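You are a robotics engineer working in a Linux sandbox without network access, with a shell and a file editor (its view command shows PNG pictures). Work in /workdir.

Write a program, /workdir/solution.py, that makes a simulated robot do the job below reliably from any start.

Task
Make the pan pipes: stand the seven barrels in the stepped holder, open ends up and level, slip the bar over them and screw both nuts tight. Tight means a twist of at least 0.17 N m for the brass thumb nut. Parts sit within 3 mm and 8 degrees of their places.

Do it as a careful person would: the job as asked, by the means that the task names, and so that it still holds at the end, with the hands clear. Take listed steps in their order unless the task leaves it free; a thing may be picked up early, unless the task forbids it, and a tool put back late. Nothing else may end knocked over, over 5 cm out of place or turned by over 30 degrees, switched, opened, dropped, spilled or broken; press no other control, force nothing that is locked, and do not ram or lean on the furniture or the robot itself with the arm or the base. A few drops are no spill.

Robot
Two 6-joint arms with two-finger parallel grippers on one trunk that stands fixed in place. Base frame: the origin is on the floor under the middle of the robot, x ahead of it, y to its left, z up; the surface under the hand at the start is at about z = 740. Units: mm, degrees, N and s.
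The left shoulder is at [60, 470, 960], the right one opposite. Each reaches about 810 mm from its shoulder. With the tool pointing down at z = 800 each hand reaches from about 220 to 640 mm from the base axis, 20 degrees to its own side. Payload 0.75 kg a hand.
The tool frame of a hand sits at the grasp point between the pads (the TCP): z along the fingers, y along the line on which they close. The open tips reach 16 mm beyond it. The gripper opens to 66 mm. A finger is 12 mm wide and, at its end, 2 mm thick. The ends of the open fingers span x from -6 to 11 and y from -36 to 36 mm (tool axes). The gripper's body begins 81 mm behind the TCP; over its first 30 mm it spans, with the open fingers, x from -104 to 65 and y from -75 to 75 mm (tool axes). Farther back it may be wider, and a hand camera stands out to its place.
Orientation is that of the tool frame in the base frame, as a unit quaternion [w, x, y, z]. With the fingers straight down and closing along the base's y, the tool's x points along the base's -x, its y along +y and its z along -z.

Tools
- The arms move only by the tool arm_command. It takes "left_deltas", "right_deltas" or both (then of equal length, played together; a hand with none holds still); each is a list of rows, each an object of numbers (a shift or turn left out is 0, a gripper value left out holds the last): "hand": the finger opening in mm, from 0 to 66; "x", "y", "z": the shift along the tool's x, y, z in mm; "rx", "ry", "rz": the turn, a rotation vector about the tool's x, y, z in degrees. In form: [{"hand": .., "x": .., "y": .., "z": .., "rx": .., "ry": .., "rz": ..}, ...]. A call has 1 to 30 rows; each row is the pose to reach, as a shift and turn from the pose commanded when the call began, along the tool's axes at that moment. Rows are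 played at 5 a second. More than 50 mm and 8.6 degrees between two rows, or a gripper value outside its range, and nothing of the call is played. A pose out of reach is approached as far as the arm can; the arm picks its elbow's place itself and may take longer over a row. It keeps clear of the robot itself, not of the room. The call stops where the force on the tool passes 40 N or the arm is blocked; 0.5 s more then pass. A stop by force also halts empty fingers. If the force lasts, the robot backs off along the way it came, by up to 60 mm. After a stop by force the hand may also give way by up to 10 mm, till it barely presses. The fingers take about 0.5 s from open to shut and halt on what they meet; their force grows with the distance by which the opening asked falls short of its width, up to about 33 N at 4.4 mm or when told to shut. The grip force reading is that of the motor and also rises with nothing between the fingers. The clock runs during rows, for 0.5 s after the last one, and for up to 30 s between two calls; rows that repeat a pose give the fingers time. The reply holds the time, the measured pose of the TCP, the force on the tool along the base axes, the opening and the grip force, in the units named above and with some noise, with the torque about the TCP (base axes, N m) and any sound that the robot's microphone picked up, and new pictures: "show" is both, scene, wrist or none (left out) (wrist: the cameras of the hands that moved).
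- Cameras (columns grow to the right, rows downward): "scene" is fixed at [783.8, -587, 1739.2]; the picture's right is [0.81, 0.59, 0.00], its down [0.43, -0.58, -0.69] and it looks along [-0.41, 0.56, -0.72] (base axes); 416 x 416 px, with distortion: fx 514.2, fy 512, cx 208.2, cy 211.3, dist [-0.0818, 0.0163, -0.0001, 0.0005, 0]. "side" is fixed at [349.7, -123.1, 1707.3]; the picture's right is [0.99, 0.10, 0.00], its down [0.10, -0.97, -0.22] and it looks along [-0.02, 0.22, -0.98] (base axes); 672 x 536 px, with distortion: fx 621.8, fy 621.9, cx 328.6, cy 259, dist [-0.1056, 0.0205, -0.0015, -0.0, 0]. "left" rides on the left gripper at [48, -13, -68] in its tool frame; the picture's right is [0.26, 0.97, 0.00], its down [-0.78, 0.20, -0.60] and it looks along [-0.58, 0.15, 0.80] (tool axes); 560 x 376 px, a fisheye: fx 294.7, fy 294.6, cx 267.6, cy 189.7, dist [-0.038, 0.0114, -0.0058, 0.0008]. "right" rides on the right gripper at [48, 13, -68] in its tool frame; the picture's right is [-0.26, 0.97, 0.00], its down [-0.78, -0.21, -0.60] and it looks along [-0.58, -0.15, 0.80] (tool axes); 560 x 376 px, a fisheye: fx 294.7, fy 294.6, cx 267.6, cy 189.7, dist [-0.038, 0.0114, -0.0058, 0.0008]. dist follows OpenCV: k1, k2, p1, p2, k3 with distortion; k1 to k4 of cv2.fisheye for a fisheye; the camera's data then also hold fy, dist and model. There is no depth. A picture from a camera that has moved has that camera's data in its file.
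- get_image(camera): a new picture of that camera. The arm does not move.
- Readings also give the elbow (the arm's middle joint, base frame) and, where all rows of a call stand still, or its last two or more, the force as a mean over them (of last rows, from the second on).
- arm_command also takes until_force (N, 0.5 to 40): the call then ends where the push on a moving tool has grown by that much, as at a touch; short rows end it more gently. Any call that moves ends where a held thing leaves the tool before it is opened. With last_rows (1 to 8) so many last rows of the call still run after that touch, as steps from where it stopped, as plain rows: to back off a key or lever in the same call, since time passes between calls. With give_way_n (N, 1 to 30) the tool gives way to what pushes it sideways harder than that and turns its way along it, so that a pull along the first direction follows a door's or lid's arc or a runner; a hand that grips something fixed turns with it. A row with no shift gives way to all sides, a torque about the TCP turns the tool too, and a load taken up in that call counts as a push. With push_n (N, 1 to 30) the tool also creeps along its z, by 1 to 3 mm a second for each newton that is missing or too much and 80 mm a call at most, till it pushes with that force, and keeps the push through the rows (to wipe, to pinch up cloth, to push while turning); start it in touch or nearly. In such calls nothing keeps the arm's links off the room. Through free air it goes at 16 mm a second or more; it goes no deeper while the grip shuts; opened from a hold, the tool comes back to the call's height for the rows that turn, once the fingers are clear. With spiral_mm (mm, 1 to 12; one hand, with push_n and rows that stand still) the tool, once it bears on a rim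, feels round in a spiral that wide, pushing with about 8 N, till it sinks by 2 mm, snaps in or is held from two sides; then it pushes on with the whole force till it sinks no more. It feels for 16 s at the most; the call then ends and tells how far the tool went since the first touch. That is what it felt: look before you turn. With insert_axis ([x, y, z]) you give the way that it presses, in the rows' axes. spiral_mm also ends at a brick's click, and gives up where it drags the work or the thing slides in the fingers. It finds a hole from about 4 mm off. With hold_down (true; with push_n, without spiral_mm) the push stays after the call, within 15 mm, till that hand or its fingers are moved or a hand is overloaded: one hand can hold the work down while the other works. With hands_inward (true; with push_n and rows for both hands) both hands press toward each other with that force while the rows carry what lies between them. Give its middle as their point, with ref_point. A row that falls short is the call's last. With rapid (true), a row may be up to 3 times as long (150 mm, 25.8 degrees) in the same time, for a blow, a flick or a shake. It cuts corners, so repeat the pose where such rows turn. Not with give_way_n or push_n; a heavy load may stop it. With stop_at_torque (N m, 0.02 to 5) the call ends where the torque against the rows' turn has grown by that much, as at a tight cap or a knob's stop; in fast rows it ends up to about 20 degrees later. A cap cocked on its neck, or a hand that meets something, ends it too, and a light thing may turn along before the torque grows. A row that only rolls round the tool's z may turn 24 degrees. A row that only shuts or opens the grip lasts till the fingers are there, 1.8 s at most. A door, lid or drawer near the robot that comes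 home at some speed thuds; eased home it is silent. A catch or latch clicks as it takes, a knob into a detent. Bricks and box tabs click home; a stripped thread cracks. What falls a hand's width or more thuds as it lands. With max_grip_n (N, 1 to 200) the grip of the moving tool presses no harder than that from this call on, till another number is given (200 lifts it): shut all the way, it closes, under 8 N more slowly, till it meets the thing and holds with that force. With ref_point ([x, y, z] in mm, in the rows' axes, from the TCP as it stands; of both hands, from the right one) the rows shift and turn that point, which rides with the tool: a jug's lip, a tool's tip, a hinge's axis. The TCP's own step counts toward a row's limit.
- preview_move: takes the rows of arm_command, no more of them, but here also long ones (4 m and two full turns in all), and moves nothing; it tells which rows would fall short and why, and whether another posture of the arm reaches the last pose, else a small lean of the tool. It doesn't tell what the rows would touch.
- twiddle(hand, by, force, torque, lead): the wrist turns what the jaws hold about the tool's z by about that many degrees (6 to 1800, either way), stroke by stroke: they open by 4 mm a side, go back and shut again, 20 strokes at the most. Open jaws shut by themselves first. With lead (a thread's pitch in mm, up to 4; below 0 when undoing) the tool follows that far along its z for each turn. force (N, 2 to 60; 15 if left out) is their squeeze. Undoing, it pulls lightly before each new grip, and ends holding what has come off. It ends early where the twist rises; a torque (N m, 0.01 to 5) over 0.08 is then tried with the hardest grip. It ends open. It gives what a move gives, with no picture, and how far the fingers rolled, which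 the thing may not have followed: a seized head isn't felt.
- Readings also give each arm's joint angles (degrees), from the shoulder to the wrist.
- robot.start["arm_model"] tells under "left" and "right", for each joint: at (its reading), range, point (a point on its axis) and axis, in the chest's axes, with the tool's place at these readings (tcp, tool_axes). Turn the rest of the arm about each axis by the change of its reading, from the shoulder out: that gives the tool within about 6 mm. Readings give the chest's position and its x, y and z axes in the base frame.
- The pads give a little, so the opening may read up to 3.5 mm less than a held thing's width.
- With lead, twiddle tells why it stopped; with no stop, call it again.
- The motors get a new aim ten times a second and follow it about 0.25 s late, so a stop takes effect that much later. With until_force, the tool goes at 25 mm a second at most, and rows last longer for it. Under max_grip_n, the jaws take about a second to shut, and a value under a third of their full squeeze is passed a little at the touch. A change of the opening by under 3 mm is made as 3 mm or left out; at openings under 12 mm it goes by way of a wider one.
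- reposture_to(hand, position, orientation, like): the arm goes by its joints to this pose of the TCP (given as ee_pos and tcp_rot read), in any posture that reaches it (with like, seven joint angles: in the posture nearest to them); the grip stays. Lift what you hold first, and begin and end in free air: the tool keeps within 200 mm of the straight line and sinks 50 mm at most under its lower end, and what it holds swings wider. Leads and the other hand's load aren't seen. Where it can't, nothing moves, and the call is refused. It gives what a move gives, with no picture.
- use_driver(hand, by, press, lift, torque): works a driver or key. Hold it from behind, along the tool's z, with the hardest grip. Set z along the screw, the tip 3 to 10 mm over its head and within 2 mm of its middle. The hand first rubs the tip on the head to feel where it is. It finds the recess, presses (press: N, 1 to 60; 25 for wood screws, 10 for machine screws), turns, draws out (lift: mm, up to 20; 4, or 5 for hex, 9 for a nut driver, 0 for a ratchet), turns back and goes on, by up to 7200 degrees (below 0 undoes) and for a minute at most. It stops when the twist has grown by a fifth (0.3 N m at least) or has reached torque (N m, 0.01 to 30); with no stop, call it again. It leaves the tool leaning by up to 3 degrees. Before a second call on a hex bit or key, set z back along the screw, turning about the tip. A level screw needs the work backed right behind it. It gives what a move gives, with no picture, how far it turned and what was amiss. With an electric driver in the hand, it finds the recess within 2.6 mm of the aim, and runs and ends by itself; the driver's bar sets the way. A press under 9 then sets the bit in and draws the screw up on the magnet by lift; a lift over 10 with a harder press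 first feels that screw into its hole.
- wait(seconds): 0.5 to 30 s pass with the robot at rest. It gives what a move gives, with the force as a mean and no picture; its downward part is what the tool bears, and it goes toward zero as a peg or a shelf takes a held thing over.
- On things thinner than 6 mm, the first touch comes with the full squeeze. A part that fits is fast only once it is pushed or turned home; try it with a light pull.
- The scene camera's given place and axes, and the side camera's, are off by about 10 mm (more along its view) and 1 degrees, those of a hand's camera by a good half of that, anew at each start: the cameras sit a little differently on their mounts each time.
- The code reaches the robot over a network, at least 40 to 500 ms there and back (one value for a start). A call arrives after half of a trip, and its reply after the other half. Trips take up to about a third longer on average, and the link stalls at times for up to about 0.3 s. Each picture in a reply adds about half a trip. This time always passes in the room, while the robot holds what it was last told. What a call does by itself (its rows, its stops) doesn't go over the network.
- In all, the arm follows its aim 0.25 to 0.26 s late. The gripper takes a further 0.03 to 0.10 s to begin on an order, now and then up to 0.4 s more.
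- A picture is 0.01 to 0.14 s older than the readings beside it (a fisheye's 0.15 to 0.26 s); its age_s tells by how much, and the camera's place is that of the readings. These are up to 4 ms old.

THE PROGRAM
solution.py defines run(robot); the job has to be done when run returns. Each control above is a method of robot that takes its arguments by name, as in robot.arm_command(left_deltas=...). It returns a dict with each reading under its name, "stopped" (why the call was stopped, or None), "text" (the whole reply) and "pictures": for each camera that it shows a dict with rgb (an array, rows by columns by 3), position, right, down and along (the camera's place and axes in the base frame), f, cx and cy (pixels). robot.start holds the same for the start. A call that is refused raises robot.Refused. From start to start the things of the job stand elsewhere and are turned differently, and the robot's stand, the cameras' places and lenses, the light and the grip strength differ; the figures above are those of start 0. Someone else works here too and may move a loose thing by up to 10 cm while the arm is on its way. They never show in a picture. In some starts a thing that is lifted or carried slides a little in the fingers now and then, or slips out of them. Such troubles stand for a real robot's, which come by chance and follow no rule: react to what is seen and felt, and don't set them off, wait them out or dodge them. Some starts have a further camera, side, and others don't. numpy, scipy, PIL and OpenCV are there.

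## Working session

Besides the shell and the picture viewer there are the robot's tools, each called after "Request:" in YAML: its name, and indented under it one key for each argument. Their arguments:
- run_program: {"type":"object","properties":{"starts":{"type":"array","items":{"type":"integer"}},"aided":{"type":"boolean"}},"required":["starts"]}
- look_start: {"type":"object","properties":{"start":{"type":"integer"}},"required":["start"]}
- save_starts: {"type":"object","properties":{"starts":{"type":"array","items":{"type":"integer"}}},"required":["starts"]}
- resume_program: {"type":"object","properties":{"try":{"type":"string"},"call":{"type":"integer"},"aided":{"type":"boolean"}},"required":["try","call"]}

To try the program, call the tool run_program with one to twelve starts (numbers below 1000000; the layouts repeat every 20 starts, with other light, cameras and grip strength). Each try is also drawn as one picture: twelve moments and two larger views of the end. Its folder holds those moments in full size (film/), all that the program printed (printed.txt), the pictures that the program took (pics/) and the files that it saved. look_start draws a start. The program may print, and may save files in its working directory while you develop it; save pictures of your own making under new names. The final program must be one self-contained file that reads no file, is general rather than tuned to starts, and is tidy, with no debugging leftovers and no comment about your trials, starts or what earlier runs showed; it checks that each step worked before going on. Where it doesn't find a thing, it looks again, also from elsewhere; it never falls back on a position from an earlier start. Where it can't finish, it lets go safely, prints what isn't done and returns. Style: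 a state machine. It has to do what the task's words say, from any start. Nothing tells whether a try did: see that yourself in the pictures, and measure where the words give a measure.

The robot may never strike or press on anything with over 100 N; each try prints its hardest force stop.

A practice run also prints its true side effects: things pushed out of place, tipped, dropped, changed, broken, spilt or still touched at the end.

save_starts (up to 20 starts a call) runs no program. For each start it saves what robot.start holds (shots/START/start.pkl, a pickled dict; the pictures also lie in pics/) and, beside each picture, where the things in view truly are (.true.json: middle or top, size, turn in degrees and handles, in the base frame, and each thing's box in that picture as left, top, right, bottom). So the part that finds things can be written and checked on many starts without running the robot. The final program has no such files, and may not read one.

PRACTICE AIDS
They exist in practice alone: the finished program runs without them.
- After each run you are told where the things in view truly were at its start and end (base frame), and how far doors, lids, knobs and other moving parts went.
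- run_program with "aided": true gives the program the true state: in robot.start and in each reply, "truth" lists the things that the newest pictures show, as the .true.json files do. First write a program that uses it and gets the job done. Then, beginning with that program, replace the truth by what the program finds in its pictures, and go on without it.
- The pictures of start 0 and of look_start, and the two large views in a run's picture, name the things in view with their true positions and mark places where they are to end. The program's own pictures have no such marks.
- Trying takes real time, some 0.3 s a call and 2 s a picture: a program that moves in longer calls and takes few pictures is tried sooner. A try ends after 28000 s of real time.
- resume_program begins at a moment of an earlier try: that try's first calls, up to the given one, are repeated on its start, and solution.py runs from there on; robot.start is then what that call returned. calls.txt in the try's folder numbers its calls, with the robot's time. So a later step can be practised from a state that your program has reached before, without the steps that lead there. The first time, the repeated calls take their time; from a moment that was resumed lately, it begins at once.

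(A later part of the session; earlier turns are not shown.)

```bash
cd /workdir && sed -n 620,1180p solution.py
```

```text
                normal = size + self.cov @ slopes.T @ (slopes * weight[:, None])
                step = np.linalg.solve(normal, self.cov @ (slopes.T @ (weight * offset)) - moved)
            self.shift(step)
            moved += step
        self.cov = np.linalg.solve(normal, self.cov)
        self.cov = (self.cov + self.cov.T) / 2
        good = found & (abs(offset - slopes @ step) < 1)
        counts = np.bincount(edges.owner)
        return Marks((names[i], (counts[i], good[edges.owner == i].mean())) for i in np.flatnonzero(counts >= 12))

    def observe(self, arm, view, wanted, rounds=3):
        """Learn from a hand picture, leaving out the parts that it doesn't confirm. Returns the marks of all."""
        self.put(arm.slack, np.eye(4), spread(.5, .1))
        self.loosen(self.site, spread((.2, .2, 0), (0, 0, .04)))
        self.loosen(arm.bias, .03 * DEG + .002 * abs(arm.q - arm.q_seen))
        arm.q_seen = arm.q
        for name in wanted:
            if name not in ('fingers', 'board'):
                part = self.parts[name]
                if part.arm:
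                    self.loosen(part, spread((.1, .03, .3), (.1, .5, .1)), shifted(3, 0, 10))
                else:
                    self.loosen(part, spread((.2, .2, .05), .05))
        before, left_out = self.save(), {}
        while True:
            marks = self.fit(arm, view, set(wanted) - set(left_out), rounds)
            poor = {name: mark for name, mark in marks.items() if not marks.confirm(name)}
            if not poor:
                return Marks({**marks, **left_out})
            self.restore(before)
            left_out.update(poor)


# ---------------------------------------------------------------- finding a loose part by its colour

TONE_AXES = unit([[1, -1, 0], [1, 1, -2], [1, 1, 1]])
TONES = SHADES @ TONE_AXES.T


def misfit(hues, paint, palest, deepest):
    """From 0 to 1: how far each hue is from the paint's, within this range of its saturation."""
    strength = np.clip((hues * paint).sum(-1) / (paint ** 2).sum(-1), palest, deepest)
    return np.clip(np.linalg.norm(hues - paint * strength[:, None], axis=1) / .13 - .25, 0, 1)


class Sight:
    """A hand picture, its camera's pose, the known things before it, and the part that is sought."""

    def __init__(self, view, camera, parts, piece):
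        self.view, self.camera, self.parts, self.piece = view, camera, parts, piece

    def shows(self, points):
        points = apply(inv(self.camera), points)
        distances = np.linalg.norm(points, axis=1)
        return self.view.sees(points) & (distances < 420) & (cast(self.parts, unit(points))[0] > distances)

    def patch(self, middle, spare=14):
        point = apply(inv(self.camera), middle)
        half = 1.15 * self.view.focus[0] * math.atan((self.piece.radius + spare) / np.linalg.norm(point))
        stride = half / (28 if self.piece.small else 50)
        return Patch(self, self.view.project(point) - half, (2 * half, 2 * half), stride)

    def spots(self):
        """Places where enough of the part's paint shows."""
        patch, spots = Patch(self, np.zeros(2), self.view.rgb.shape[1::-1], 2), []
        mask = (patch.evidence > .4).reshape(patch.pixels.shape[:2]).astype(np.uint8)
        mask = cv2.morphologyEx(mask, cv2.MORPH_OPEN, np.ones((2, 2)))
        count, labels = cv2.connectedComponents(cv2.morphologyEx(mask, cv2.MORPH_CLOSE, np.ones((5, 5))))
        for label in range(1, count):
            inside = labels.ravel() == label
            ray = self.camera[:3, :3] @ unit(patch.rays[inside].mean(0))
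            if ray[2] < -.3:
                distance = min(np.median(patch.depth[inside]), -self.camera[2, 3] / ray[2]) + 8 / ray[2]
                if inside.sum() * (2 * distance / self.view.focus[0]) ** 2 > 8 * self.piece.radius:
                    spots.append(self.camera[:3, 3] + ray * distance)
        return spots


class Patch:
    """Some pixels of a sight, and how far each speaks for the part's paint rather than for the known things there."""

    def __init__(self, sight, corner, size, stride):
        view, self.camera, self.solids = sight.view, sight.camera, sight.piece.solids
        self.pixels = corner + np.stack(np.meshgrid(*[np.arange(0, n, stride) for n in size]), -1)
        self.rays = view.rays(self.pixels.reshape(-1, 2))
        self.depth, behind, _ = cast(sight.parts, self.rays)
        tones = np.log(sample(cv2.GaussianBlur(view.rgb, (0, 0), .8), self.pixels).reshape(-1, 3) + 8) @ TONE_AXES.T
        hue, expected, own = tones[:, :2], TONES[behind, :2], TONES[self.solids[0].paint, :2]
        plain = np.linalg.norm(hue - expected, axis=1) < .1
        if plain.sum() > 100:
            hue = hue - np.median((hue - expected)[plain], 0)
        palest = np.interp(tones[:, 2], (9, 9.25), (.52, .3))
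        against, toward = misfit(hue, expected, .7, 1.3), misfit(hue, own, palest, 1.8)
        self.usable = view.sees(self.rays * 100) & ~np.isin(behind, [PAINTS.index('steel'), PAINTS.index('finger')])
        self.usable &= ~view.glare(self.pixels).ravel()
        self.evidence = (against - toward) * self.usable
        sure = self.evidence > .5
        self.dark = np.clip(2 * (np.median(tones[sure, 2]) - tones[:, 2]) - 1.5, -1, 1) if sure.any() else 0 * sure

    def score(self, pose):
        """The shares of the patch that speak for this pose, that the part would cover, and that fit its dark holes."""
        depth, paint, _ = cast([(inv(self.camera) @ pose, self.solids)], self.rays)
        shown = (depth < self.depth + 3) & self.usable
        hole = shown & (paint == PAINTS.index('hole'))
        return np.array([self.evidence[shown].sum(), shown.sum(), self.dark[hole].sum()]) / len(shown)


def climb(score, pose, pivot, moves, size):
    """Improve a pose by ever smaller tries of some shifts and turns about the point pivot of its own frame."""
    best = score(pose)
    for _ in range(60):
        start = best
        for move in np.vstack([moves, -moves]) * size:
            about = frame(None, apply(pose, pivot))
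            trial = about @ twist(move) @ inv(about) @ pose
            value = score(trial)
            if value > best:
                best, pose = value, trial
        if best < start + 1e-5:
            size /= 2
        if size < .3:
            break
    return best, pose


def meeting_point(eyes, points):
    """The point nearest to the lines from these eyes through these points."""
    across = [np.eye(3) - .99 * np.outer(ray, ray) for ray in unit(np.subtract(points, eyes))]
    return np.linalg.solve(sum(across), sum(a @ point for a, point in zip(across, points)))


def resting_pose(sights, spot, terrain, berths):
    """The pose at rest, maybe one of the berths, that explains these sights best; None if no pose does."""
    piece = sights[0].piece
    patches = [sight.patch(spot) for sight in sights]

    def gap(pose):
        corners = apply(pose, piece.corners)
        return (corners[:, 2] - terrain.under(corners)).min()

    def score(pose, supported=False):
        evidence, cover, holes = sum(patch.score(pose) for patch in patches)
        return evidence + holes - (0 if supported else .02 * min(abs(gap(pose)), 8) * cover)

    moves = np.diag([1, 1, 1] + [1 / piece.radius] * 3)
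    poses = [frame(turn, spot) @ shifted(*-piece.middle) for turn in piece.attitudes]
    fits = [(1.06 * score(pose, True), pose) for pose in berths]
    for pose in poses[:2] + sorted(poses[2:], key=score)[-5:]:
        fits.append(climb(score, pose, piece.middle, moves, 4))
        if abs(math.sin(2 * tilt_of(pose))) < .01:
            value, level = climb(score, shifted(z=-gap(pose)) @ pose, piece.middle, moves[[0, 1, 5]], 4)
            fits.append((1.06 * value, level))
    pose = max(fits, key=lambda fit: fit[0])[1]
    evidence, cover, _ = sum(patch.score(pose) for patch in patches)
    stray = sum(np.maximum(patch.evidence, 0).mean() for patch in patches) - evidence
    return pose if evidence > max(.33 * cover, .7 * stray) and gap(pose) < 15 else None


# ---------------------------------------------------------------- one arm

RANDOM = np.random.default_rng(0)
HALF_WIDTH = 500
TOUCH = 4


class Trouble(Exception):
    """A step did not work out."""


class Stopped(Trouble):
    """The robot ended a move early."""


class Friction:
    """Many guesses at each joint's dead band: it stands still while its lag behind its aim is within sag +- play."""

    GUESSES = 400
    PLAY = np.array([.32, .83, .47, .15, .18, .28]) * DEG
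    NOISE = np.array([.05, .12, .18, .09, .14, .11]) * DEG

    def __init__(self):
        self.play = self.PLAY * RANDOM.lognormal(0, .15, (self.GUESSES, 6))
        self.sag = RANDOM.normal(0, 6 * self.NOISE, self.play.shape)

    def motion(self, lag, count=GUESSES):
        """How far the joints move, by each guess, when they are given this lag."""
        return lag - np.clip(lag, (self.sag - self.play)[:count], (self.sag + self.play)[:count])

    def learn(self, lag, motion, drift):
        self.sag += RANDOM.normal(0, drift * self.NOISE, self.sag.shape)
        self.play *= RANDOM.lognormal(0, .03, self.play.shape) * (self.PLAY / self.play) ** .05
        odds = (1 + ((self.motion(lag) - motion) / self.NOISE) ** 2 / 4) ** -2.5
        picks = np.stack([RANDOM.choice(self.GUESSES, self.GUESSES, p=p) for p in (odds / odds.sum(0)).T], 1)
        self.sag, self.play = np.take_along_axis(self.sag, picks, 0), np.take_along_axis(self.play, picks, 0)


class Arm:
    """Moves the true tool frame through poses in the board's frame, making up for joint offsets and friction."""

    def __init__(self, robot, world, side):
        self.robot, self.world, self.side = robot, world, side
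        self.chain = Chain(robot.start['arm_model'][side], np.array(robot.start['chest position']))
        self.low, self.high = (self.chain.limits + [8 * DEG, -8 * DEG]).T
        self.low[2:5] = self.chain.crook + 21 * DEG, -120 * DEG, 20 * DEG
        self.high[2:4] = 145 * DEG, 120 * DEG
        self.friction = Friction()
        self.read(robot.start)
        self.lose_aim()
        self.q_seen = self.q
        self.bias = world.add(np.zeros(6), np.array([1.5, 1.5, 2, 3, 3, 3]) * DEG)
        self.slack = world.add(np.eye(4), spread(0, 0))
        self.mount = world.add(inv(self.aim) @ self.view.given, spread((5, 5, 10), .5))

    def read(self, reply):
        w, x, y, z = reply[self.side + '_tcp_rot']
        told = frame(Rotation.from_quat([x, y, z, w]).as_matrix(), reply[self.side + '_ee_pos'])
        q = np.radians(reply[self.side + '_joint angles'])[self.chain.used]
        pose, jacobian = self.chain.forward(q)
        weighted = jacobian.T / spread(.1, .04) ** 2
        normal = weighted @ jacobian + np.eye(6) / (.04 * DEG) ** 2
        self.q = q + np.linalg.solve(normal, weighted @ difference(pose, told))
        self.width, self.push = reply[self.side + '_grip_width'], reply[self.side + '_force'][2]
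        self.clock = reply['time_s']
        if self.side in reply['pictures']:
            self.view = View(reply['pictures'][self.side])

    def lose_aim(self):
        self.aim = self.chain.forward(self.q)[0]

    def tool(self, q=None):
        pose = self.chain.forward((self.q if q is None else q) + self.bias.pose)[0]
        return inv(self.world.site.pose) @ pose @ self.slack.pose

    def camera(self):
        return self.tool() @ self.mount.pose

    def joints(self, pose):
        """Joint readings at which the tool truly has this pose."""
        return self.chain.solve(self.world.site.pose @ pose @ inv(self.slack.pose)) - self.bias.pose

    def postures(self, poses):
        """The same, roughly, for many poses."""
        return self.chain.backward(self.world.site.pose @ poses) - self.bias.pose

    def room(self, q):
        """Degrees left to the nearest end of a joint's comfortable range."""
        return np.minimum(q - self.low, self.high - q).min(-1) / DEG

    def allows(self, q):
        return self.room(q) > -7

    def strain(self, poses, give=0):
        """How awkward each of many poses is; inf where it is out of reach or sticks out at the robot's side."""
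        room, sideways = self.room(self.postures(poses)), (self.world.site.pose @ poses)[:, 1]
        inside = np.maximum(abs(sideways[:, 3]), abs(sideways @ (*self.chain.wrist, 1))) < HALF_WIDTH + give
        return np.where((room > -give) & inside, np.maximum(1 - room / 15, 0) ** 2, np.inf)

    def command(self, poses, hand=None, look=False, **options):
        """Pass through these commanded poses, in as many calls as that takes."""
        steps = [step for a, b in zip([self.aim] + poses, poses) for step in line(a, b, 48, 8.4 * DEG)]
        while steps:
            start, rows, step = inv(self.aim), [], np.zeros(6)
            while steps and len(rows) < 30 and np.linalg.norm(step[3:]) < 169 * DEG:
                self.aim = steps.pop(0)
                step = difference(np.eye(4), start @ self.aim)
                rows.append(dict(zip(('x', 'y', 'z', 'rx', 'ry', 'rz'), np.r_[step[:3], step[3:] / DEG].tolist())))
                if hand is not None:
                    rows[-1]['hand'] = float(hand)
            reply = self.robot.arm_command(**{self.side + '_deltas': rows}, **options,
                                           show='wrist' if look and not steps else 'none')
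            self.read(reply)
            if reply['stopped'] or 'out of reach' in reply['text']:
                self.lose_aim()
                raise Stopped(reply['stopped'] or f'the {self.side} arm fell short')

    def aims(self, path, pressing=False):
        """Commanded poses for joint readings: each joint leads by the friction that it has to overcome.

        When pressing, the shoulder never leads upward, so that the hand doesn't pull up on what it holds.
        """
        sag, play = self.friction.sag.mean(0), self.friction.play.mean(0)
        heading, aims = np.clip((self.chain.solve(self.aim) - self.q - sag) / play, -1, 1), []
        for last, q in zip([self.q] + path, path):
            heading = np.clip(heading + (q - last) / (.12 * DEG), -1, 1)
            heading[1] = max(heading[1], 0) if pressing else heading[1]
            aims.append(self.chain.forward(q + sag + play * heading)[0])
        return aims

    def play(self, path, hold=0, **options):
        """Follow joint readings through free air."""
        aims, start = self.aims(path), self.q
        self.command(aims + aims[-1:] * hold, **options)
        self.friction.learn(self.chain.solve(self.aim) - start, self.q - start, 2.5)

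    def path(self, poses):
        path = [self.joints(pose) for pose in poses]
        if not self.allows(np.array(path)).all():
            raise Trouble(f'the {self.side} arm does not reach')
        return path

    def slide(self, pose, pace, **options):
        """Go straight to a pose, by so many mm a row."""
        self.play(self.path(line(self.tool(), pose, pace)), **options)

    def glide(self, poses, **options):
        """Follow poses with something in the grip that is fast to the work."""
        self.command(self.aims(self.path(poses), pressing=True), **options)

    def sweep(self, goal):
        """The joints' shortest way to these readings, easing in and out."""
        way = difference(self.tool(), self.tool(goal))
        count = 2 + math.ceil(max(np.linalg.norm(way[:3]) / 20, np.linalg.norm(way[3:]) / (4.5 * DEG),
                                  abs(goal - self.q).sum() / (9 * DEG)))
        return [self.q + (goal - self.q) * (1 - math.cos(k * math.pi / count)) / 2 for k in range(1, count + 1)]

    def still(self, rows=1, **options):
        self.command([self.aim] * rows, **options)

    def ease(self, point, shift, urge):
        """Shift a point of the tool frame, slowly and with the commanded orientation untouched.

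        That is the steadiest way to move. Of many trial commands, the one is sent that does best against friction;
        urge is the weight of falling short in height against a miss sideways.
        """
        site, start = self.world.site.pose, self.q
        pose, jacobian = self.chain.forward(start + self.bias.pose)
        effect = jacobian[:3] + np.cross(jacobian[3:].T, pose[:3, :3] @ point).T
        steer, lag = np.linalg.inv(self.chain.forward(start)[1])[:, :3], self.chain.solve(self.aim) - start
        wanted = site[:3, :3] @ shift
        best = wanted + RANDOM.normal(0, 6, (16, 1, 3))
        for size in (4, 3, 2, 1, .5, .3):
            trials = np.concatenate([best, best + RANDOM.normal(0, size, (16, 40, 3))], 1)
            misses = self.friction.motion(lag + (trials @ steer.T)[:, :, None], 40) @ effect.T - wanted
            costs = (misses ** 2 @ (1, 1, urge) + .3 * np.minimum(misses[..., 2], 0) ** 2).mean(2)
            costs += .002 * ((trials - wanted) ** 2).sum(2)
            best = np.take_along_axis(trials, costs.argmin(1)[:, None, None], 1)
        best = best[costs.min(1).argmin(), 0]
        self.command(line(self.aim, shifted(*best) @ self.aim, 1.5))
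        self.friction.learn(self.chain.solve(self.aim) - start, self.q - start, .6)

    def descend(self, point, goal, tolerance=np.inf, rim=-np.inf, feels=4):
        """Bring a point of the tool frame down to goal in even steps, and in short ones past a rim of this height.

        Where it bears on something it feels about with a light push. Returns the miss sideways; inf if held up.
        """
        stalls = trims = touches = 0
        for _ in range(50):
            gap, touching = apply(self.tool(), point) - goal, self.push > TOUCH
            arrived = gap[2] < 1.5 + max(1.5 * touching, .5 * stalls)
            if arrived and (np.hypot(*gap[:2]) < tolerance and gap[2] > -3 or trims == 4 or touching):
                return np.hypot(*gap[:2])
            if stalls == 4 or touches == feels:
                break
            step, aside = max(gap[2], 0) / max(1, round(gap[2] / 7)), np.zeros(3)
            if gap[2] < -3:
                step = gap[2] + 1
            elif gap[2] > rim - 2.5:
                step = min(step, max(gap[2] - rim + 1.5, 2.5))
            if touching:
                step = np.clip((TOUCH + 3 - self.push) / 1.5, -2, 1.5)
                aside = apply(yawed(2.4 * touches), (.6 * math.sqrt(touches), 0, 0))
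            self.ease(point, aside - gap * (1, 1, 0) - step * UP, .2 * 4 ** stalls)
            sunk = gap[2] - apply(self.tool(), point)[2] + goal[2]
            stalls = stalls + 1 if sunk < step / 3 and not arrived and self.push <= TOUCH else 0
            trims, touches = trims + arrived, touches + touching
        self.ease(point, 3 * UP, 1)
        return np.inf

    def look(self):
        self.view = View(self.robot.get_image(camera=self.side)['pictures'][self.side])


# ---------------------------------------------------------------- choosing hand poses

SAFE_Z = 146.0
MARGINS = (1, 4, 8)
PAD = np.array([3.6, 0, 12.5])
BASE_SLAB = box('steel', (-200, 185), (-700, 700), (740, 845))
ROLLS = np.array([yawed(angle) for angle in np.radians(np.arange(0, 360, 15))])


def hand_pose(place, azimuth, tilt=0.0):
    """Fingers down, the camera on the side away from azimuth; with tilt they point toward azimuth."""
    return yawed(azimuth, place) @ frame(rot([0, -tilt, 0]) @ np.diag([-1.0, 1, -1]))


def hand_outline(width):
    """Points on the hand in the tool frame, each with the index of the margin that it keeps."""
    groups = [grid((-22, 2, 26), np.linspace(-76, 76, 9), (-79, -101), [2]),
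              grid((-45, -65, -85, -104), (-22, 0, 22), [-98], [2]), grid([-116], (-22, 0, 22), [-120], [2]),
              grid((-35, 0, 35), (-35, 0, 35), np.arange(-120, -240, -28), [2])]
    groups += [grid([x], (-25, 0, 25), [z], [2]) for x, z in ((42, -62), (56, -66), (66, -82), (65, -108))]
    for z in (15.4, 10, 4, -3, -11, -20, -30, -42, -55, -68):
        low, high, inner, outer = (np.interp(-z, (-15.4, 25, 50), ends) for ends in
                                   ((-1.4, -16, -25), (8.6, 16.2, 28), (0, 4, 4), (1.6, 20.5, 25)))
        ys = np.outer((-1, 1), width / 2 + np.array([inner, outer])).ravel()
        groups.append(grid(np.linspace(low, high, 4), ys, [z], [int(z < 0)]))
    points = np.vstack(groups)
    return points[:, :3], points[:, 3].astype(int)


def along_axis(axis, place):
    """A frame with this z axis and a level y axis."""
    side = unit(np.cross(UP, axis)) if abs(axis[2]) < .99999 else np.array([0, 1.0, 0])
    return frame(np.stack([np.cross(side, axis), side, axis], 1), place)


class Piece:
    """How a part is held and where it belongs. A grip is a tool pose in the part's frame, with a cost."""

    def __init__(self, solids, seat, lead_in, width, grips, homes, drops=(0,), symmetric=True, steepest=90):
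        self.solids, self.seat, self.lead_in, self.width, self.symmetric = solids, seat, lead_in, width, symmetric
        self.grips, self.grip_costs = (np.array(column) for column in zip(*grips))
        self.homes, self.drops, self.steepest = homes, drops, steepest
        self.rolls = ROLLS if symmetric else ROLLS[:1]
        self.corners = np.vstack([solid.corners for solid in solids])
        self.middle = (self.corners.min(0) + self.corners.max(0)) / 2
        self.radius = np.linalg.norm(self.corners - self.middle, axis=1).max()
        self.opening, self.parted, self.small = width + 16, width + 8, bool(self.radius < 20)
        headings, tilts = (range(0, 360, 15), (45, 90, 135)) if symmetric else (range(-90, 90, 10), (0, 90))
        angles = [(0, 0), (0, 180 * symmetric)] + list(itertools.product(headings, tilts))
        self.attitudes = Rotation.from_euler('ZY', angles, degrees=True).as_matrix()

    def bottom(self, pose):
        return apply(pose, self.corners)[:, 2].min()

    def pinched(self, pose):
        """This pose in the tool frame as the pads set it right: square to them and midway between them."""
        on_axis = np.array([0, 0, apply(inv(pose), PAD)[2]])
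        if self.symmetric:
            axis = unit(pose[:3, 2] * (1, 0, 1))
            turn = np.stack([np.cross((0, 1, 0), axis), (0, 1, 0), axis], 1)
        else:
            turn = rot(np.cross(pose[:3, 0], (0, np.sign(pose[1, 0]), 0))) @ pose[:3, :3]
        return frame(turn, apply(pose, on_axis) * (1, 0, 1)) @ shifted(*-on_axis)

    def resting(self, axis, place):
        """Its pose with this axis, its middle over place and its lowest point at that height."""
        pose = along_axis(axis, place) @ shifted(*-self.middle)
        return shifted(z=place[2] - self.bottom(pose)) @ pose


def end_on(tilt):
    """The cost of a grip from which the hand's camera looks along a barrel and so can't see it lean."""
    return 3 * math.exp(-((tilt + 36) / 18) ** 2)


def all_pieces():
    pieces = {}
    for name in reversed(BARRELS):
        length, x, y = BARRELS[name]
        grips = [(hand_pose((0, 0, length - below), 0, tilt * DEG) @ shifted(-PAD[0], 0, -deep), cost + end_on(tilt))
                 for below, deep, cost in ((12, 8, 0), (6, 8, .4), (9, 14, 3)) for tilt in range(-130, 131, 10)]
        pieces[name] = Piece(barrel_solids(name), shifted(*hole_mouth(name) - UP * HOLE_DEPTH), HOLE_DEPTH, 12, grips,
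                             [(shifted(x, y, BOARD_TOP), 'fit', SOCKET_TOP - BOARD_TOP)], (2, 9, 16))
    grips = [(hand_pose((0, 0, z), azimuth * DEG, tilt * DEG) @ shifted(*-PAD), cost)
             for z, cost in ((3.5, 0), (5.5, .2)) for azimuth in (-90, 90) for tilt in range(-35, 36, 5)]
    pieces['bar'] = Piece(bar_solids(), shifted(z=POST_TOP), STUD_TOP - POST_TOP, 27.6, grips,
                          [(shifted(*BAR_AT), 'lay')], symmetric=False)
    grips = [(hand_pose((0, 0, z), 0, tilt * DEG) @ shifted(*-PAD), cost)
             for z, cost in ((5, 0), (7, .1), (9, .2)) for tilt in range(-180, 180, 10)]
    for name, y in NUTS.items():
        pieces[name] = Piece(nut_solids(), shifted(0, y, STUD_TOP - 6), 6, 23.7, grips, [], steepest=36)
    return pieces


PIECES = all_pieces()


class Terrain:
    """The heights of all that stands about, in cells of a millimetre. give loosens the margins of a plan."""

    HALF = 700

    def __init__(self, world, without=None, give=0):
        self.give = give
        tops = [apply(inv(world.site.pose), BASE_SLAB.corners)]
        for name, part in world.parts.items():
            if part.known and not part.arm and name != without:
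                tops += [apply(part.pose, solid.corners) for solid in part.solids]
        self.heights = np.zeros((2 * self.HALF, 2 * self.HALF), np.uint8)
        for corners in sorted(tops, key=lambda corners: corners[:, 2].max()):
            outline = cv2.convexHull(np.rint(corners[:, :2] + self.HALF).astype(np.int32))
            cv2.fillConvexPoly(self.heights, outline, round(corners[:, 2].max()))
        discs = [cv2.getStructuringElement(cv2.MORPH_ELLIPSE, (2 * m + 3, 2 * m + 3)) for m in MARGINS]
        self.padded = np.array([cv2.dilate(self.heights, disc) + m for disc, m in zip(discs, MARGINS)])

    def cells(self, points):
        cells = np.clip(np.rint(points[..., :2] + self.HALF).astype(int), 0, 2 * self.HALF - 1)
        return cells[..., 1], cells[..., 0]

    def under(self, points):
        return self.heights[self.cells(points)]

    def clearance(self, tools, width):
        """For each tool pose, the hand's least height over the padded terrain and its lowest point."""
        points, margins = hand_outline(width)
        points = points @ tools[:, :3, :3].transpose(0, 2, 1) + tools[:, None, :3, 3]
        return (points[..., 2] - self.padded[(margins, *self.cells(points))]).min(1), points[..., 2].min(1)

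    def rate(self, arm, tools, width, load_bottom=np.inf):
        """The cost of bringing the hand straight down to each of these poses; inf where that can't be done."""
        cost = arm.strain(tools, 2 * self.give)
        reached = np.isfinite(cost)
        tools = tools[reached]
        clearance, lowest = self.clearance(tools, width)
        raised = tools.copy()
        raised[:, 2, 3] += np.maximum(SAFE_Z - np.minimum(lowest, load_bottom), 0)
        leaning = (np.arccos(np.clip(-tools[:, 2, 2], -1, 1)) / (45 * DEG)) ** 2 + 10 * tools[:, 2, 1] ** 2
        cost[reached] += np.where(clearance < -self.give, np.inf, .5 * arm.strain(raised, 2 * self.give) + leaning)
        cost[reached] += np.maximum(-clearance, 0)
        return cost

    def free_spots(self, radius):
        """Level places on the board with this much room round them, spread out."""
        room = cv2.distanceTransform((self.heights == BOARD_TOP).astype(np.uint8), cv2.DIST_L2, 5)
        places, spots = grid(range(-100, 101, 10), range(-250, 251, 10), [BOARD_TOP]), []
        for place in places[np.argsort(-room[self.cells(places)])]:
            if room[self.cells(place)] >= radius and all(np.linalg.norm(place - spot) > 70 for spot in spots):
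                spots.append(place)
        return spots[:8]


class Berth:
    """A pose at which a part is taken or let go, and the cheapest way to have it there for each arm and grip.

    Its kind is take, lay (on a level place) or fit (into something, the last lead_in mm of the way).
    """

    def __init__(self, terrain, arms, piece, grips, pose, kind, lead_in=0):
        self.pose, self.lead_in, self.final = pose, lead_in, False
        if kind == 'fit':
            ways = [(shifted(z=drop) @ roll, drop / 25) for drop in piece.drops for roll in piece.rolls
                    if drop <= max(lead_in - 8, 0)]
        else:
            leans = (0, -14, 14) if kind == 'lay' and piece.small else (0,)
            ways = [(roll @ frame(rot([0, lean * DEG, 0]), piece.middle) @ shifted(*-piece.middle), abs(lean) / 20)
                    for lean in leans for roll in piece.rolls]
        poses, extra = (np.array(column) for column in zip(*ways))
        poses = pose @ poses
        if kind == 'lay':
            poses[:, 2, 3] += [piece.bottom(pose) - piece.bottom(way) for way in poses]
        tools = (poses @ grips[:, None]).reshape(-1, 4, 4)
        width = piece.opening if kind == 'take' else piece.parted
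        costs = np.array([terrain.rate(arm, tools, width, piece.bottom(pose)) for arm in arms])
        steepest = (piece.steepest if kind == 'fit' else 53) + 3 * terrain.give
        costs[:, -tools[:, 2, 2] < math.cos(steepest * DEG)] = np.inf
        costs = costs.reshape(len(arms), len(grips), len(ways)) + extra
        self.costs, self.ways = costs.min(2), (inv(pose) @ poses)[costs.argmin(2)]


def rests(terrain, piece):
    """Where and how a part may be set down for a new grip."""
    axes = [roll[:3, 0] for roll in ROLLS[::3]] + [UP] * piece.small if piece.symmetric else []
    poses = [piece.resting(axis, spot) for spot in terrain.free_spots(22) for axis in axes]
    level = [pose for pose in poses if (terrain.under(apply(pose, piece.corners)) == BOARD_TOP).all()]
    return piece.homes + [(pose, 'lay') for pose in level]


def route(terrain, arms, piece, seat, start, holder):
    """The first move on the cheapest way to the seat, by way of rests if need be.
```

```bash
cd /workdir && sed -n 1180,1500p solution.py
```

```text
    """The first move on the cheapest way to the seat, by way of rests if need be.

    start is the part's pose: at rest, or in the tool frame of the arm holder. Returns the arm, its tool pose in the
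    frame of start, the berth to go to and the part's pose in the berth's frame; None if there is no way.
    """
    def berth(*place, grips=piece.grips):
        return Berth(terrain, arms, piece, grips, *place)

    if holder:
        grips, first = inv(start)[None], np.array([[0 if arm is holder else np.inf] for arm in arms])
    else:
        take = berth(start, 'take')
        grips, first = piece.grips, take.costs + piece.grip_costs
    places, to_go = [(seat, 'fit', piece.lead_in)], np.zeros(1)
    puts = [berth(*places[0], grips=grips)]
    if np.isinf(first + puts[0].costs + to_go).all():
        places += rests(terrain, piece)
        puts += [berth(*place, grips=grips) for place in places[1:]]
        takes = [berth(place[0], 'take').costs + piece.grip_costs for place in places[1:]]
        later = [berth(*place) for place in places] if holder else puts
        moves = np.reshape([(costs + put.costs).min() + 10 for costs in takes for put in later], (-1, len(places)))
        to_go = np.r_[to_go, np.full(len(takes), 100 if holder else np.inf)]
        for _ in range(3):
            to_go[1:] = np.minimum(to_go[1:], (moves + to_go).min(1))
    costs = np.array([first + put.costs + rest for put, rest in zip(puts, to_go)])
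    if np.isinf(costs).all():
        return None
    put, arm, grip = np.unravel_index(costs.argmin(), costs.shape)
    puts[put].final = put == 0
    tool = grips[grip] if holder else take.ways[arm, grip] @ grips[grip]
    return arms[arm], tool, puts[put], puts[put].ways[arm, grip]


def longest_stroke(terrain, arms, piece, seated):
    """The arm, the tilt and the falling azimuths of the longest clockwise turn that can be given to a nut."""
    azimuths, best = np.radians(np.arange(360, -360, -4)), (0, None, None, None)
    for arm, tilt in itertools.product(arms, np.radians([0, 8, -8, 14, -14, 20, -20, 26, -26, 32, -32])):
        tools = np.array([turning_pose(seated, azimuth, tilt) for azimuth in azimuths])
        free, roomy = (np.isfinite(terrain.rate(arm, tools, width)) for width in (piece.width, piece.parted))
        runs = np.cumsum(~free)
        for run in set(runs[roomy]):
            first, last = np.flatnonzero(roomy & (runs == run))[[0, -1]]
            worth = (last - first) / (1 + abs(tilt) / (20 * DEG))
            if worth > best[0]:
                best = (worth, arm, tilt, azimuths[first:last + 1])
    if best[0] < 3:
        raise Trouble('no hand has room to turn it')
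    return best[1:]


def turning_pose(place, azimuth, tilt):
    return hand_pose(place + 7 * UP + 4 * abs(math.sin(tilt)) * UP, azimuth, tilt) @ shifted(-2.5, 0, -PAD[2])


def viewpoint(terrain, arms, target, scenery, avoid, floor, along):
    """The arm and the tool pose, no lower than floor, that show a point best.

    The line of sight keeps away from the directions in avoid, and is drawn toward the vector along.
    """
    best = (np.inf, None, None)
    for arm in arms:
        tools = np.array([hand_pose((0, 0, 0), azimuth * DEG, tilt * DEG)
                          for azimuth in range(0, 360, 15) for tilt in (-30, -15, 0, 15, 30, 45)])
        sights = tools[:, :3, :3] @ unit(arm.mount.pose[:3, 2] + (0, 0, 1))
        eyes = tools[:, :3, :3] @ arm.mount.pose[:3, 3]
        distances = (floor - terrain.clearance(tools, 66)[1] + eyes[:, 2] - target[2]) / -sights[:, 2]
        distances = np.maximum(distances, 130)
        tools[:, :3, 3] = target - sights * distances[:, None] - eyes
        hidden = cast([(shifted(*-target) @ pose, solids) for pose, solids in scenery], -sights)[0]
        costs = arm.strain(tools) + distances / 100 + 4 * np.isfinite(hidden) + 6 * (sights[:, 2] + .85) ** 2
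        costs += .1 * abs(arm.postures(tools) - arm.q).sum(1) - 6 * sights @ along
        for sight in avoid:
            costs += 3 * np.exp((sights @ sight - 1) / .15)
        if costs.min() < best[0]:
            best = (costs.min(), arm, tools[costs.argmin()])
    return best[1:]


# ---------------------------------------------------------------- moving about and looking

class Crew:
    """Both arms. One works while the other waits beside its shoulder."""

    def __init__(self, robot):
        self.robot, self.world = robot, World()
        self.arms = [Arm(robot, self.world, side) for side in ('left', 'right')]
        self.arm, self.name = None, None
        self.marks, self.seated = Marks(), set()

    @property
    def part(self):
        return self.world.parts[self.name]

    @property
    def piece(self):
        return PIECES[self.name]

    def holding(self):
        return self.name is not None and self.part.arm is not None

    def seat(self, name=None):
        return self.world.pose_of('holder') @ PIECES[name or self.name].seat

    def scenery(self):
        return [(part.pose, part.solids) for name, part in self.world.parts.items()
                if part.known and not part.arm and name != self.name]

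    def raised(self, tool):
        """This pose, lifted till the hand and its load clear everything."""
        lowest = apply(tool, hand_outline(self.arm.width)[0])[:, 2].min()
        if self.holding():
            lowest = min(lowest, self.piece.bottom(tool @ self.part.pose))
        return shifted(z=max(SAFE_Z - lowest, 0)) @ tool

    def rise(self):
        arm, tool = self.arm, self.arm.tool()
        if self.raised(tool)[2, 3] > tool[2, 3] + 4:
            path = list(itertools.takewhile(arm.allows, map(arm.joints, line(tool, self.raised(tool), 10))))
            if path:
                arm.play(path)

    def swing(self, tool, **options):
        self.rise()
        arm, path = self.arm, []
        for q in arm.sweep(arm.joints(tool)):
            higher = arm.joints(self.raised(arm.tool(q)))
            path.append(higher if arm.allows(higher) else q)
        arm.play(path, **options)

    def park(self):
        if self.arm:
            self.swing(inv(self.world.site.pose) @ hand_pose(self.arm.chain.shoulder + (300, 0, 100), 0))
        self.arm = self.arm if self.holding() else None

    def travel(self, arm, tool, hand=None):
        """Go over everything to a pose and look from there."""
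        if arm is not self.arm:
            self.park()
            self.arm = arm
        above = self.raised(tool)
        if above[2, 3] < tool[2, 3] + 1:
            self.swing(above, hand=hand, hold=2, look=True)
        else:
            self.swing(above, hand=hand)
            arm.slide(tool, 6, hold=2, look=True)

    def observe(self, rounds=3):
        """Learn from the working hand's newest picture. The board may have slid. Seated barrels go with the holder."""
        world, tied = self.world, self.seated & set(BARRELS)
        wanted = ['fingers'] + [name for name, part in world.parts.items() if part.known and name not in tied]
        before = world.save()
        self.marks = world.observe(self.arm, self.arm.view, wanted, rounds)
        if self.marks.refute('board'):
            world.restore(before)
            world.loosen(world.site, spread((4, 4, 0), (0, 0, 1)))
            self.marks = world.observe(self.arm, self.arm.view, wanted, 6)
        if self.marks.refute('board') and not self.marks.confirm('holder'):
            world.restore(before)
            world.site.known = False
            raise Trouble('the board is not where it should be')
        for name in tied:
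            world.parts[name].pose = self.seat(name)

    def go_and_see(self, target, avoid=(), arms=None, floor=SAFE_Z, hand=50, along=(0, 0, 0)):
        """Take a picture of a point. Returns the direction of the view, or None if no hand can show it."""
        arm, tool = viewpoint(Terrain(self.world), arms or self.arms, target, self.scenery(), avoid, floor, along)
        if arm:
            self.travel(arm, *(self.raised(tool), None) if self.holding() else (tool, hand))
            return unit(target - arm.camera()[:3, 3])

    def sight(self):
        names, parts, _ = self.world.scene(self.arm)
        others = [part for name, part in zip(names, parts) if name != self.name]
        return Sight(self.arm.view, self.arm.camera(), others, self.piece)

    def recheck(self, moves, pivot):
        """Fit the part at work to its colour in the newest picture.

        Returns its best pose, how much better that is, and the match: from 1 (there) to -1 (not there).
        """
        pose = self.world.pose_of(self.name)
        patch = self.sight().patch(apply(pose, self.piece.middle))
        before = patch.score(pose)
        pose = climb(lambda trial: patch.score(trial)[0], pose, pivot, moves, 4)[1]
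        after = patch.score(pose)
        cover = max(before[1], after[1], 1e-3)
        return pose, (after[0] - before[0]) / cover, after[0] / cover

    def reconsider(self, sure, *placing):
        """Try the part at work in another pose. That is kept if its edges fit better or, where sure, no worse."""
        before, marks = self.world.save(), self.marks
        self.world.put(self.part, *placing)
        self.observe(4)
        if self.marks.share(self.name) < marks.share(self.name) + (-.05 if sure else .1):
            self.world.restore(before)
            self.marks = marks

    def lose(self, why):
        self.world.put(self.part, self.world.pose_of(self.name), spread(0, 0))
        self.part.known = False
        self.seated.discard(self.name)
        raise Trouble(why)

    def grasp(self, tool, tolerance=1.4):
        """Lower the open fingers round the part at work and shut them."""
        if self.arm.descend(PAD, apply(tool, PAD), tolerance) > 3:
            raise Trouble('the fingers did not get round it')
        self.arm.still(3, hand=0)
        if abs(self.arm.width + 1 - self.piece.width) > 3:
            self.lose('the fingers missed it')

    def let_go(self, pose):
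        self.arm.still(3, hand=self.piece.parted)
        self.world.put(self.part, pose, spread((.4, .4, 1), .5))
        self.arm.slide(shifted(z=35) @ self.arm.tool(), 4, hold=1, look=True)

    def check_grip(self):
        if self.arm.width < self.piece.width - 5:
            self.lose('it slipped out')

    def check_load(self):
        """Learn from the newest picture with a part in the hand. Tells whether it has slid in the fingers."""
        arm, part, before = self.arm, self.part, self.part.pose
        self.check_grip()
        self.observe()
        axes, radius = arm.tool()[:3, :3].T, self.piece.radius
        moves = np.array([[*axes[0], 0, 0, 0], [*axes[2], 0, 0, 0], [0, 0, 0, *axes[1] / radius]])
        pose, gain, match = self.recheck(moves, apply(inv(part.pose), PAD))
        held = inv(arm.tool()) @ pose
        if gain > .05 and match > .4:
            sure = gain > .1 + .025 * radius * np.linalg.norm(difference(part.pose, held)[3:])
            self.reconsider(sure, held, spread((2, .2, 2), (.5, 3, .5)), arm, shifted(*PAD))
        change = part.pose @ inv(before)
        return np.linalg.norm(apply(change, PAD) - PAD) > 4 or np.linalg.norm(rotvec(change[:3, :3])) > 6 * DEG

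    def check_place(self):
        """Learn from the newest picture, which has to show the part at work about where it is thought to rest."""
        self.observe()
        pose, gain, match = self.recheck(np.diag([1, 1, 1, 0, 0, 1 / self.piece.radius])[[0, 1, 5]], self.piece.middle)
        if gain > .05 and match > .4:
            self.reconsider(gain > .15, pose, spread((1.5, 1.5, .5), 1))
        if self.marks.refute(self.name) or match < .1 and not self.marks.confirm(self.name):
            self.lose('it is not where it should be')

    def check_seat(self):
        """The newest picture has to show the part at work in its seat."""
        self.observe()
        pose, gain, match = self.recheck(np.eye(6)[[2]], self.piece.middle)
        if self.marks.refute(self.name) or match < .1 and not self.marks.confirm(self.name):
            self.lose('it is not in its seat')
        if pose[2, 3] > self.seat()[2, 3] + 4 and gain > .1:
            self.lose('it stands too high')

    def settle(self):
        """Note the part at work as seated."""
        self.seated.add(self.name)
        if self.name not in NUTS:
            self.world.put(self.part, self.seat(), spread((.5, .5, .05), (.05, .05, .3)))

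    def pose_near(self, spot, along):
        """How the part at work rests near a spot (None if it is not there), and the spot as three views place it.

        The first two views go along that vector and against it.
        """
        directions, sights, eyes, points = [], [], [self.arm.camera()[:3, 3]], [spot]
        for sign in (1, -1, 0):
            directions.append(self.go_and_see(spot, directions, along=sign * along))
            if directions[-1] is None:
                return None, spot
            self.observe()
            sights.append(self.sight())
            eye = sights[-1].camera[:3, 3]
            near = [point for point in sights[-1].spots() if angle_between(point - eye, spot - eye) < .2]
            if near:
                eyes.append(eye)
                points.append(min(near, key=lambda point: angle_between(point - eye, spot - eye)))
                spot = meeting_point(eyes, points)
        likely = [self.seat(), self.part.pose] + [home[0] for home in self.piece.homes]
        return resting_pose(sights, spot, Terrain(self.world), likely), spot

    def examine(self, spot):
        """Find the part at work near a spot. A barrel that lies is looked at from both ends, to tell the open one."""
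        pose, spot = self.pose_near(spot, np.zeros(3))
        if pose is not None:
            middle, lying = apply(pose, self.piece.middle), self.name in BARRELS and tilt_of(pose) > .5
            if lying or np.linalg.norm(middle - spot) > 12:
                pose, _ = self.pose_near(middle, lying * pose[:3, 2] * (1, 1, 0))
        if pose is None:
            return False
        self.world.put(self.part, pose, spread(1.5, 1.5))
        self.observe(4)
        if self.marks.refute(self.name):
            self.part.known = False
            return False
        way = apply(self.part.pose, self.piece.middle) - apply(self.seat(), self.piece.middle)
        if np.hypot(*way[:2]) < 4 and -9 < way[2] < 3 and (self.name in NUTS or tilt_of(self.part.pose) < 8 * DEG):
            self.part.pose = shifted(z=way[2]) @ self.seat()
            self.settle()
        return True


# ---------------------------------------------------------------- the job

MARK, MOST_TURNS, MOST_SECONDS = .18, THREAD + 2, 4500
TRIES = {'survey': 6, 'search': 12, 'pick': 16, 'carry': 40, 'spin': 80, 'tighten': 50,
         'inspect': 8, 'give_up': 2, 'leave': 3}
OFFSETS = [(0, 0, 0), (0, 0, 0)] + [(1.3 * math.cos(a), 1.3 * math.sin(a), 0) for a in np.radians([0, 180, 90, 270])]


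class Job(Crew):
    """The state machine: each state is a method that returns the next one."""

    def __init__(self, robot):
        super().__init__(robot)
        self.tries, self.misses, self.turns, self.stops = (collections.Counter() for _ in range(4))
        self.tight, self.inspected, self.ending = set(), False, False
        self.berth = self.way = self.tilt = self.azimuths = None

    def run(self):
        state = self.wake
        while state:
```

```bash
cd /workdir && sed -n 1500,1800p solution.py
```

```text
        while state:
            key = self.name, state.__name__
            self.tries[key] += 1
            late = not self.ending and max(arm.clock for arm in self.arms) > MOST_SECONDS
            try:
                if self.tries[key] <= TRIES.get(state.__name__, 100) and not late:
                    state = state()
                else:
                    state = None if self.ending else self.give_up
            except (Trouble, self.robot.Refused) as trouble:
                print(f'{self.name or "kit"}: {trouble}')
                state = state if self.ending else self.recover
        left = [name for name in PIECES if name not in (self.tight if name in NUTS else self.seated)]
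        print('Not done: ' + ', '.join(left) if left else 'The pan pipes are made.')

    def wake(self):
        """Learn how each camera sits on its hand, and clear the view of the table."""
        shifts = np.arange(-12, 12.1, 1.5)
        for arm in self.arms:
            self.world.snap(arm, arm.view, ['fingers'], grid(shifts, shifts, np.arange(-21, 22, 3), [0], [0], [0]))
            self.world.observe(arm, arm.view, ['fingers'], 4)
        for self.arm in self.arms:
            self.park()
        return self.survey

    def survey(self):
        """Find the board, and learn how the arms and their cameras truly stand."""
        world, turns = self.world, np.arange(-8, 8.1) * DEG
        self.park()
        guesses = board_guesses(View(self.robot.get_image(camera='scene')['pictures']['scene']))
        if not guesses:
            raise Trouble('the board is not in sight')
        guesses.sort(key=lambda pose: -pose[0, 0])
        before = world.save()
        world.put(world.site, guesses[self.misses['board'] % 3 // 2], spread((30, 30, 8), (.2, .2, 3)))
        try:
            for arm in [self.arm] if self.holding() else reversed(self.arms):
                toward = 70 * unit(apply(inv(world.site.pose), arm.chain.shoulder) * (0, 1, 0)) + 20 * UP
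                sights = [self.go_and_see(toward, arms=[arm], floor=230 - 25 * (self.misses['board'] % 2), hand=30)]
                world.snap(arm, arm.view, ['board', 'holder', 'bar'], grid([0], [0], [0], turns, turns, turns[::2]))
                self.observe(6)
                for hand in (10, 40):
                    sights.append(self.go_and_see(1.5 * toward, sights, [arm], SAFE_Z + 20, hand))
                    self.observe(4)
                if not (self.marks.confirm('board') and self.marks.confirm('holder')):
                    raise Trouble('the board is not where it seemed')
        except Trouble:
            world.restore(before)
            world.site.known = False
            self.misses['board'] += 1
            raise
        return self.carry if self.holding() else self.choose

    def choose(self):
        for self.name in PIECES:
            if self.name == 'bar' and not self.inspected:
                return self.inspect
            if not self.part.known:
                return self.search
            if self.name not in self.seated:
                return self.pick
            if self.name in NUTS and self.name not in self.tight and self.turns[self.name] <= MOST_TURNS:
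                return self.reach_nut
        return self.leave

    def search(self):
        """Look for the part where it was last, then over the table, and wider each time."""
        terrain, last = Terrain(self.world), apply(self.part.pose, self.piece.middle)
        last[2], wide = min(last[2], terrain.under(last) + 25), 380 + 20 * self.tries[self.name, 'search']
        if self.arm and self.tries[self.name, 'pick'] and self.examine(last):
            return self.choose
        ground = grid(range(-wide, wide + 1, 40), range(-wide, wide + 1, 40), [0])
        ground[:, 2] = terrain.under(ground) + 5
        places = apply(self.world.site.pose, ground)
        near = np.min([np.linalg.norm(places - arm.chain.shoulder, axis=1) for arm in self.arms], 0) < 760
        ground = ground[near & (places[:, 0] > 220) & (abs(places[:, 1]) < HALF_WIDTH)]
        unseen, tried = ground[np.argsort(np.linalg.norm(ground - last, axis=1))], []
        while len(unseen):
            target, unseen = unseen[0], unseen[1:]
            if self.go_and_see(target, floor=SAFE_Z + 30, hand=66) is None:
                continue
            self.observe()
            sight = self.sight()
            unseen = unseen[~sight.shows(unseen)]
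            for spot in sorted(sight.spots(), key=lambda spot: np.linalg.norm(spot - last)):
                fresh = all(np.linalg.norm(spot - other) > 25 for other in tried)
                if fresh and np.linalg.norm((ground - spot)[:, :2], axis=1).min() < 40:
                    tried.append(spot)
                    if self.examine(spot):
                        return self.choose
        raise Trouble('it is nowhere to be seen')

    def plan(self, start, holder=None):
        """The next move with the part at work, with narrower margins only if need be."""
        for give in (1.5, 3) if holder else (0, 1.5):
            move = route(Terrain(self.world, self.name, give), self.arms, self.piece, self.seat(), start, holder)
            if move:
                return move
        raise Trouble('no grip takes it there')

    def pick(self):
        world, part, piece = self.world, self.part, self.piece
        lying = piece.symmetric and tilt_of(part.pose) > .1
        start = along_axis(part.pose[:3, 2], part.pose[:3, 3]) if lying else part.pose
        arm, grip, _, _ = self.plan(start)
        grip = inv(part.pose) @ start @ grip
        above = apply(part.pose, piece.corners)[:, 2].max() + 15 - apply(part.pose @ grip, PAD)[2]
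        self.travel(arm, shifted(z=above) @ part.pose @ grip, piece.opening)
        self.check_place()
        arm.slide(shifted(z=above - 8) @ part.pose @ grip, 2)
        self.grasp(part.pose @ grip)
        held = piece.pinched(inv(arm.tool()) @ part.pose)
        world.put(part, held, spread((.6, .15, .6), (.3, 1.5, .3)), arm, shifted(*PAD))
        self.tight.discard(self.name)
        self.turns[self.name] = self.stops[self.name] = 0
        arm.slide(shifted(z=25) @ arm.tool(), 3)
        return self.carry

    def target(self):
        return self.seat() if self.berth.final else self.berth.pose

    def over_target(self, up):
        """The tool pose that holds the part this high over the place where it is to end."""
        drop = self.way[2, 3] if self.berth.lead_in else 0
        return shifted(z=up - drop) @ self.target() @ self.way @ inv(self.part.pose)

    def carry(self):
        self.check_grip()
        _, _, self.berth, self.way = self.plan(self.part.pose, self.arm)
        self.travel(self.arm, self.over_target(self.berth.lead_in + 30))
        if self.check_load():
            raise Trouble('it slid in the fingers')
        self.arm.slide(self.over_target(self.berth.lead_in + 20), 2)
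        return self.insert if self.berth.lead_in else self.lay

    def lay(self):
        self.arm.descend(PAD, apply(self.over_target(-1), PAD))
        self.let_go(self.target())
        self.part.known = False
        return self.choose

    def insert(self):
        """Line the part up just over the rim, then lower it. Once it is well in, it can be left to slide home."""
        arm, part, drop, rim = self.arm, self.part, self.way[2, 3], self.berth.lead_in
        offset = OFFSETS[self.misses[self.name] % len(OFFSETS)]

        def lower(up, **options):
            arm.descend(part.pose[:3, 3], self.target()[:3, 3] + offset + up * UP, **options)

        lower(rim + 3, tolerance=1)
        arm.look()
        if self.check_load():
            raise Trouble('it slid in the fingers')
        lower(rim + 3, tolerance=.8)
        lower(drop - 1.5, rim=rim - drop + 1.5, feels=16 if self.piece.small else 4)
        arm.look()
        self.check_load()
        pose = self.world.pose_of(self.name)
        gap = pose[:3, 3] - self.target()[:3, 3]
        if np.hypot(*gap[:2]) > 4.5 or gap[2] > max(rim - 8, 4) or tilt_of(pose) > 10 * DEG:
            self.misses[self.name] += 1
            raise Trouble('it did not go in')
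        self.let_go(self.target())
        if self.berth.final:
            self.check_seat()
            self.settle()
        return self.choose

    def on_stud(self, up):
        """The place of the nut at work when it is this high over the bar."""
        return apply(self.world.pose_of('holder'), (0, NUTS[self.name], POST_TOP + BAR_THICK + up))

    def nut_height(self):
        return np.clip(self.part.pose[2, 3] - self.on_stud(0)[2], 0, THREAD)

    def round_nut(self, up):
        """The tool poses of a stroke, this high over the grip on the nut."""
        return [turning_pose(self.on_stud(self.nut_height() + up), azimuth, self.tilt) for azimuth in self.azimuths]

    def nearly_down(self):
        return self.turns[self.name] > THREAD - .25 or self.stops[self.name] > 1

    def grip_nut(self, up, tolerance):
        self.world.put(self.part, frame(None, self.on_stud(self.nut_height())), spread((.2, .2, 1), .2))
        self.check_seat()
        self.arm.slide(self.round_nut(14)[0], 3)
        self.grasp(self.round_nut(up)[0], tolerance)

    def stroke_done(self):
        """How many steps of the stroke the hand has come."""
        return int(np.argmax([np.trace(pose[:3, :3].T @ self.arm.tool()[:3, :3]) for pose in self.round_nut(0)]))

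    def turn_nut(self, up, steps, **options):
        """Go on with the stroke, and count the turn. Tells whether the nut's twist stopped it."""
        first = self.stroke_done()
        try:
            self.arm.glide(self.round_nut(up)[first + 1:first + 1 + steps], **options)
        except Stopped as stop:
            if 'torque' not in str(stop):
                raise
            return True
        finally:
            turned = (self.azimuths[first] - self.azimuths[self.stroke_done()]) / (2 * math.pi)
            self.part.pose = frame(None, self.on_stud(self.nut_height() - turned))
            self.turns[self.name] += turned
            self.world.loosen(self.world.site, spread((1, 1, 0), (0, 0, .3)))
        return False

    def release_nut(self, next_stroke):
        self.arm.still(3, hand=self.piece.parted)
        self.arm.slide(shifted(z=26) @ self.arm.tool(), 4)
        if next_stroke is None:
            return self.choose
        self.arm.play(self.arm.path(self.round_nut(26)[self.stroke_done()::-1]), hold=2, look=True)
        return next_stroke

    def reach_nut(self):
        """Bring a hand over the nut: for long strokes or, once the nut is nearly down, for short and slow ones."""
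        terrain = Terrain(self.world, self.name)
        arm, self.tilt, self.azimuths = longest_stroke(terrain, self.arms, self.piece, self.on_stud(0))
        if self.nearly_down():
            self.azimuths = np.arange(self.azimuths[-15:][0], self.azimuths[-1], -2 * DEG)
        self.travel(arm, self.round_nut(26)[0], self.piece.parted)
        return self.tighten if self.nearly_down() else self.spin

    def spin(self):
        """Run the nut down by one long stroke, pressing lightly."""
        name = self.name
        self.grip_nut(0, 2)
        to_go = (THREAD - .15 - self.turns[name]) * 2 * math.pi / (self.azimuths[0] - self.azimuths[1])
        stopped = self.turn_nut(-2, math.ceil(to_go), stop_at_torque=MARK)
        self.stops[name] = self.stops[name] + 1 if stopped and self.stroke_done() < 8 else 0
        return self.release_nut(None if self.nearly_down() else self.spin)

    def tighten(self):
        """Turn the nut till the twist passes the mark, and a little farther, since the wrist springs back at a stop.

        It is tight when it has had its turns and stops stroke after stroke.
        """
        name, third = self.name, len(self.azimuths) // 3
        self.grip_nut(1, 1.5)
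        if self.turn_nut(1, 2 * third, stop_at_torque=MARK):
            self.stops[name] += 1
            self.turn_nut(1, third)
        else:
            self.stops[name] = max(self.stops[name] - 1, 0)
        if self.stops[name] >= (3 if self.turns[name] > THREAD else 6):
            self.tight.add(name)
            print(f'{name}: tight; {self.stops[name]} strokes met {MARK} N m, after {self.turns[name]:.1f} turns')
        going_on = name not in self.tight and self.nearly_down() and self.turns[name] <= MOST_TURNS
        return self.release_nut(self.tighten if going_on else None)

    def inspect(self):
        """Look the barrels over from two sides before the bar goes on."""
        directions, matches = [], collections.Counter()
        for _ in range(2):
            top = apply(self.world.pose_of('holder'), (0, 0, STUD_TOP))
            directions.append(self.go_and_see(top, directions, floor=SAFE_Z + 30))
            self.observe()
            for self.name in BARRELS:
                matches[self.name] += self.recheck(np.eye(6)[[2]], self.piece.middle)[2]
        for self.name in BARRELS:
            if matches[self.name] < .2:
                self.lose('it has left its seat')
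        self.inspected = True
        return self.choose

    def recover(self):
        if self.arm and self.name and not self.holding():
            self.arm.still(2, hand=min(max(self.arm.width + 4, self.piece.parted), 66))
        if not self.world.site.known:
            return self.survey
        return self.carry if self.holding() else self.choose

    def give_up(self):
        """Set down what is held, as it is, on the freest place of the board."""
        self.ending = True
        if self.holding():
            pose, spot = self.world.pose_of(self.name), Terrain(self.world).free_spots(0)[0]
            move = shifted(*spot - (*apply(pose, self.piece.middle)[:2], self.piece.bottom(pose)))
            tool = move @ self.arm.tool()
            self.travel(self.arm, shifted(z=20) @ tool)
            self.arm.descend(PAD, apply(tool, PAD))
            self.let_go(move @ pose)
        return self.leave

    def leave(self):
        self.ending = True
        self.park()


def run(robot):
    Job(robot).run()
```

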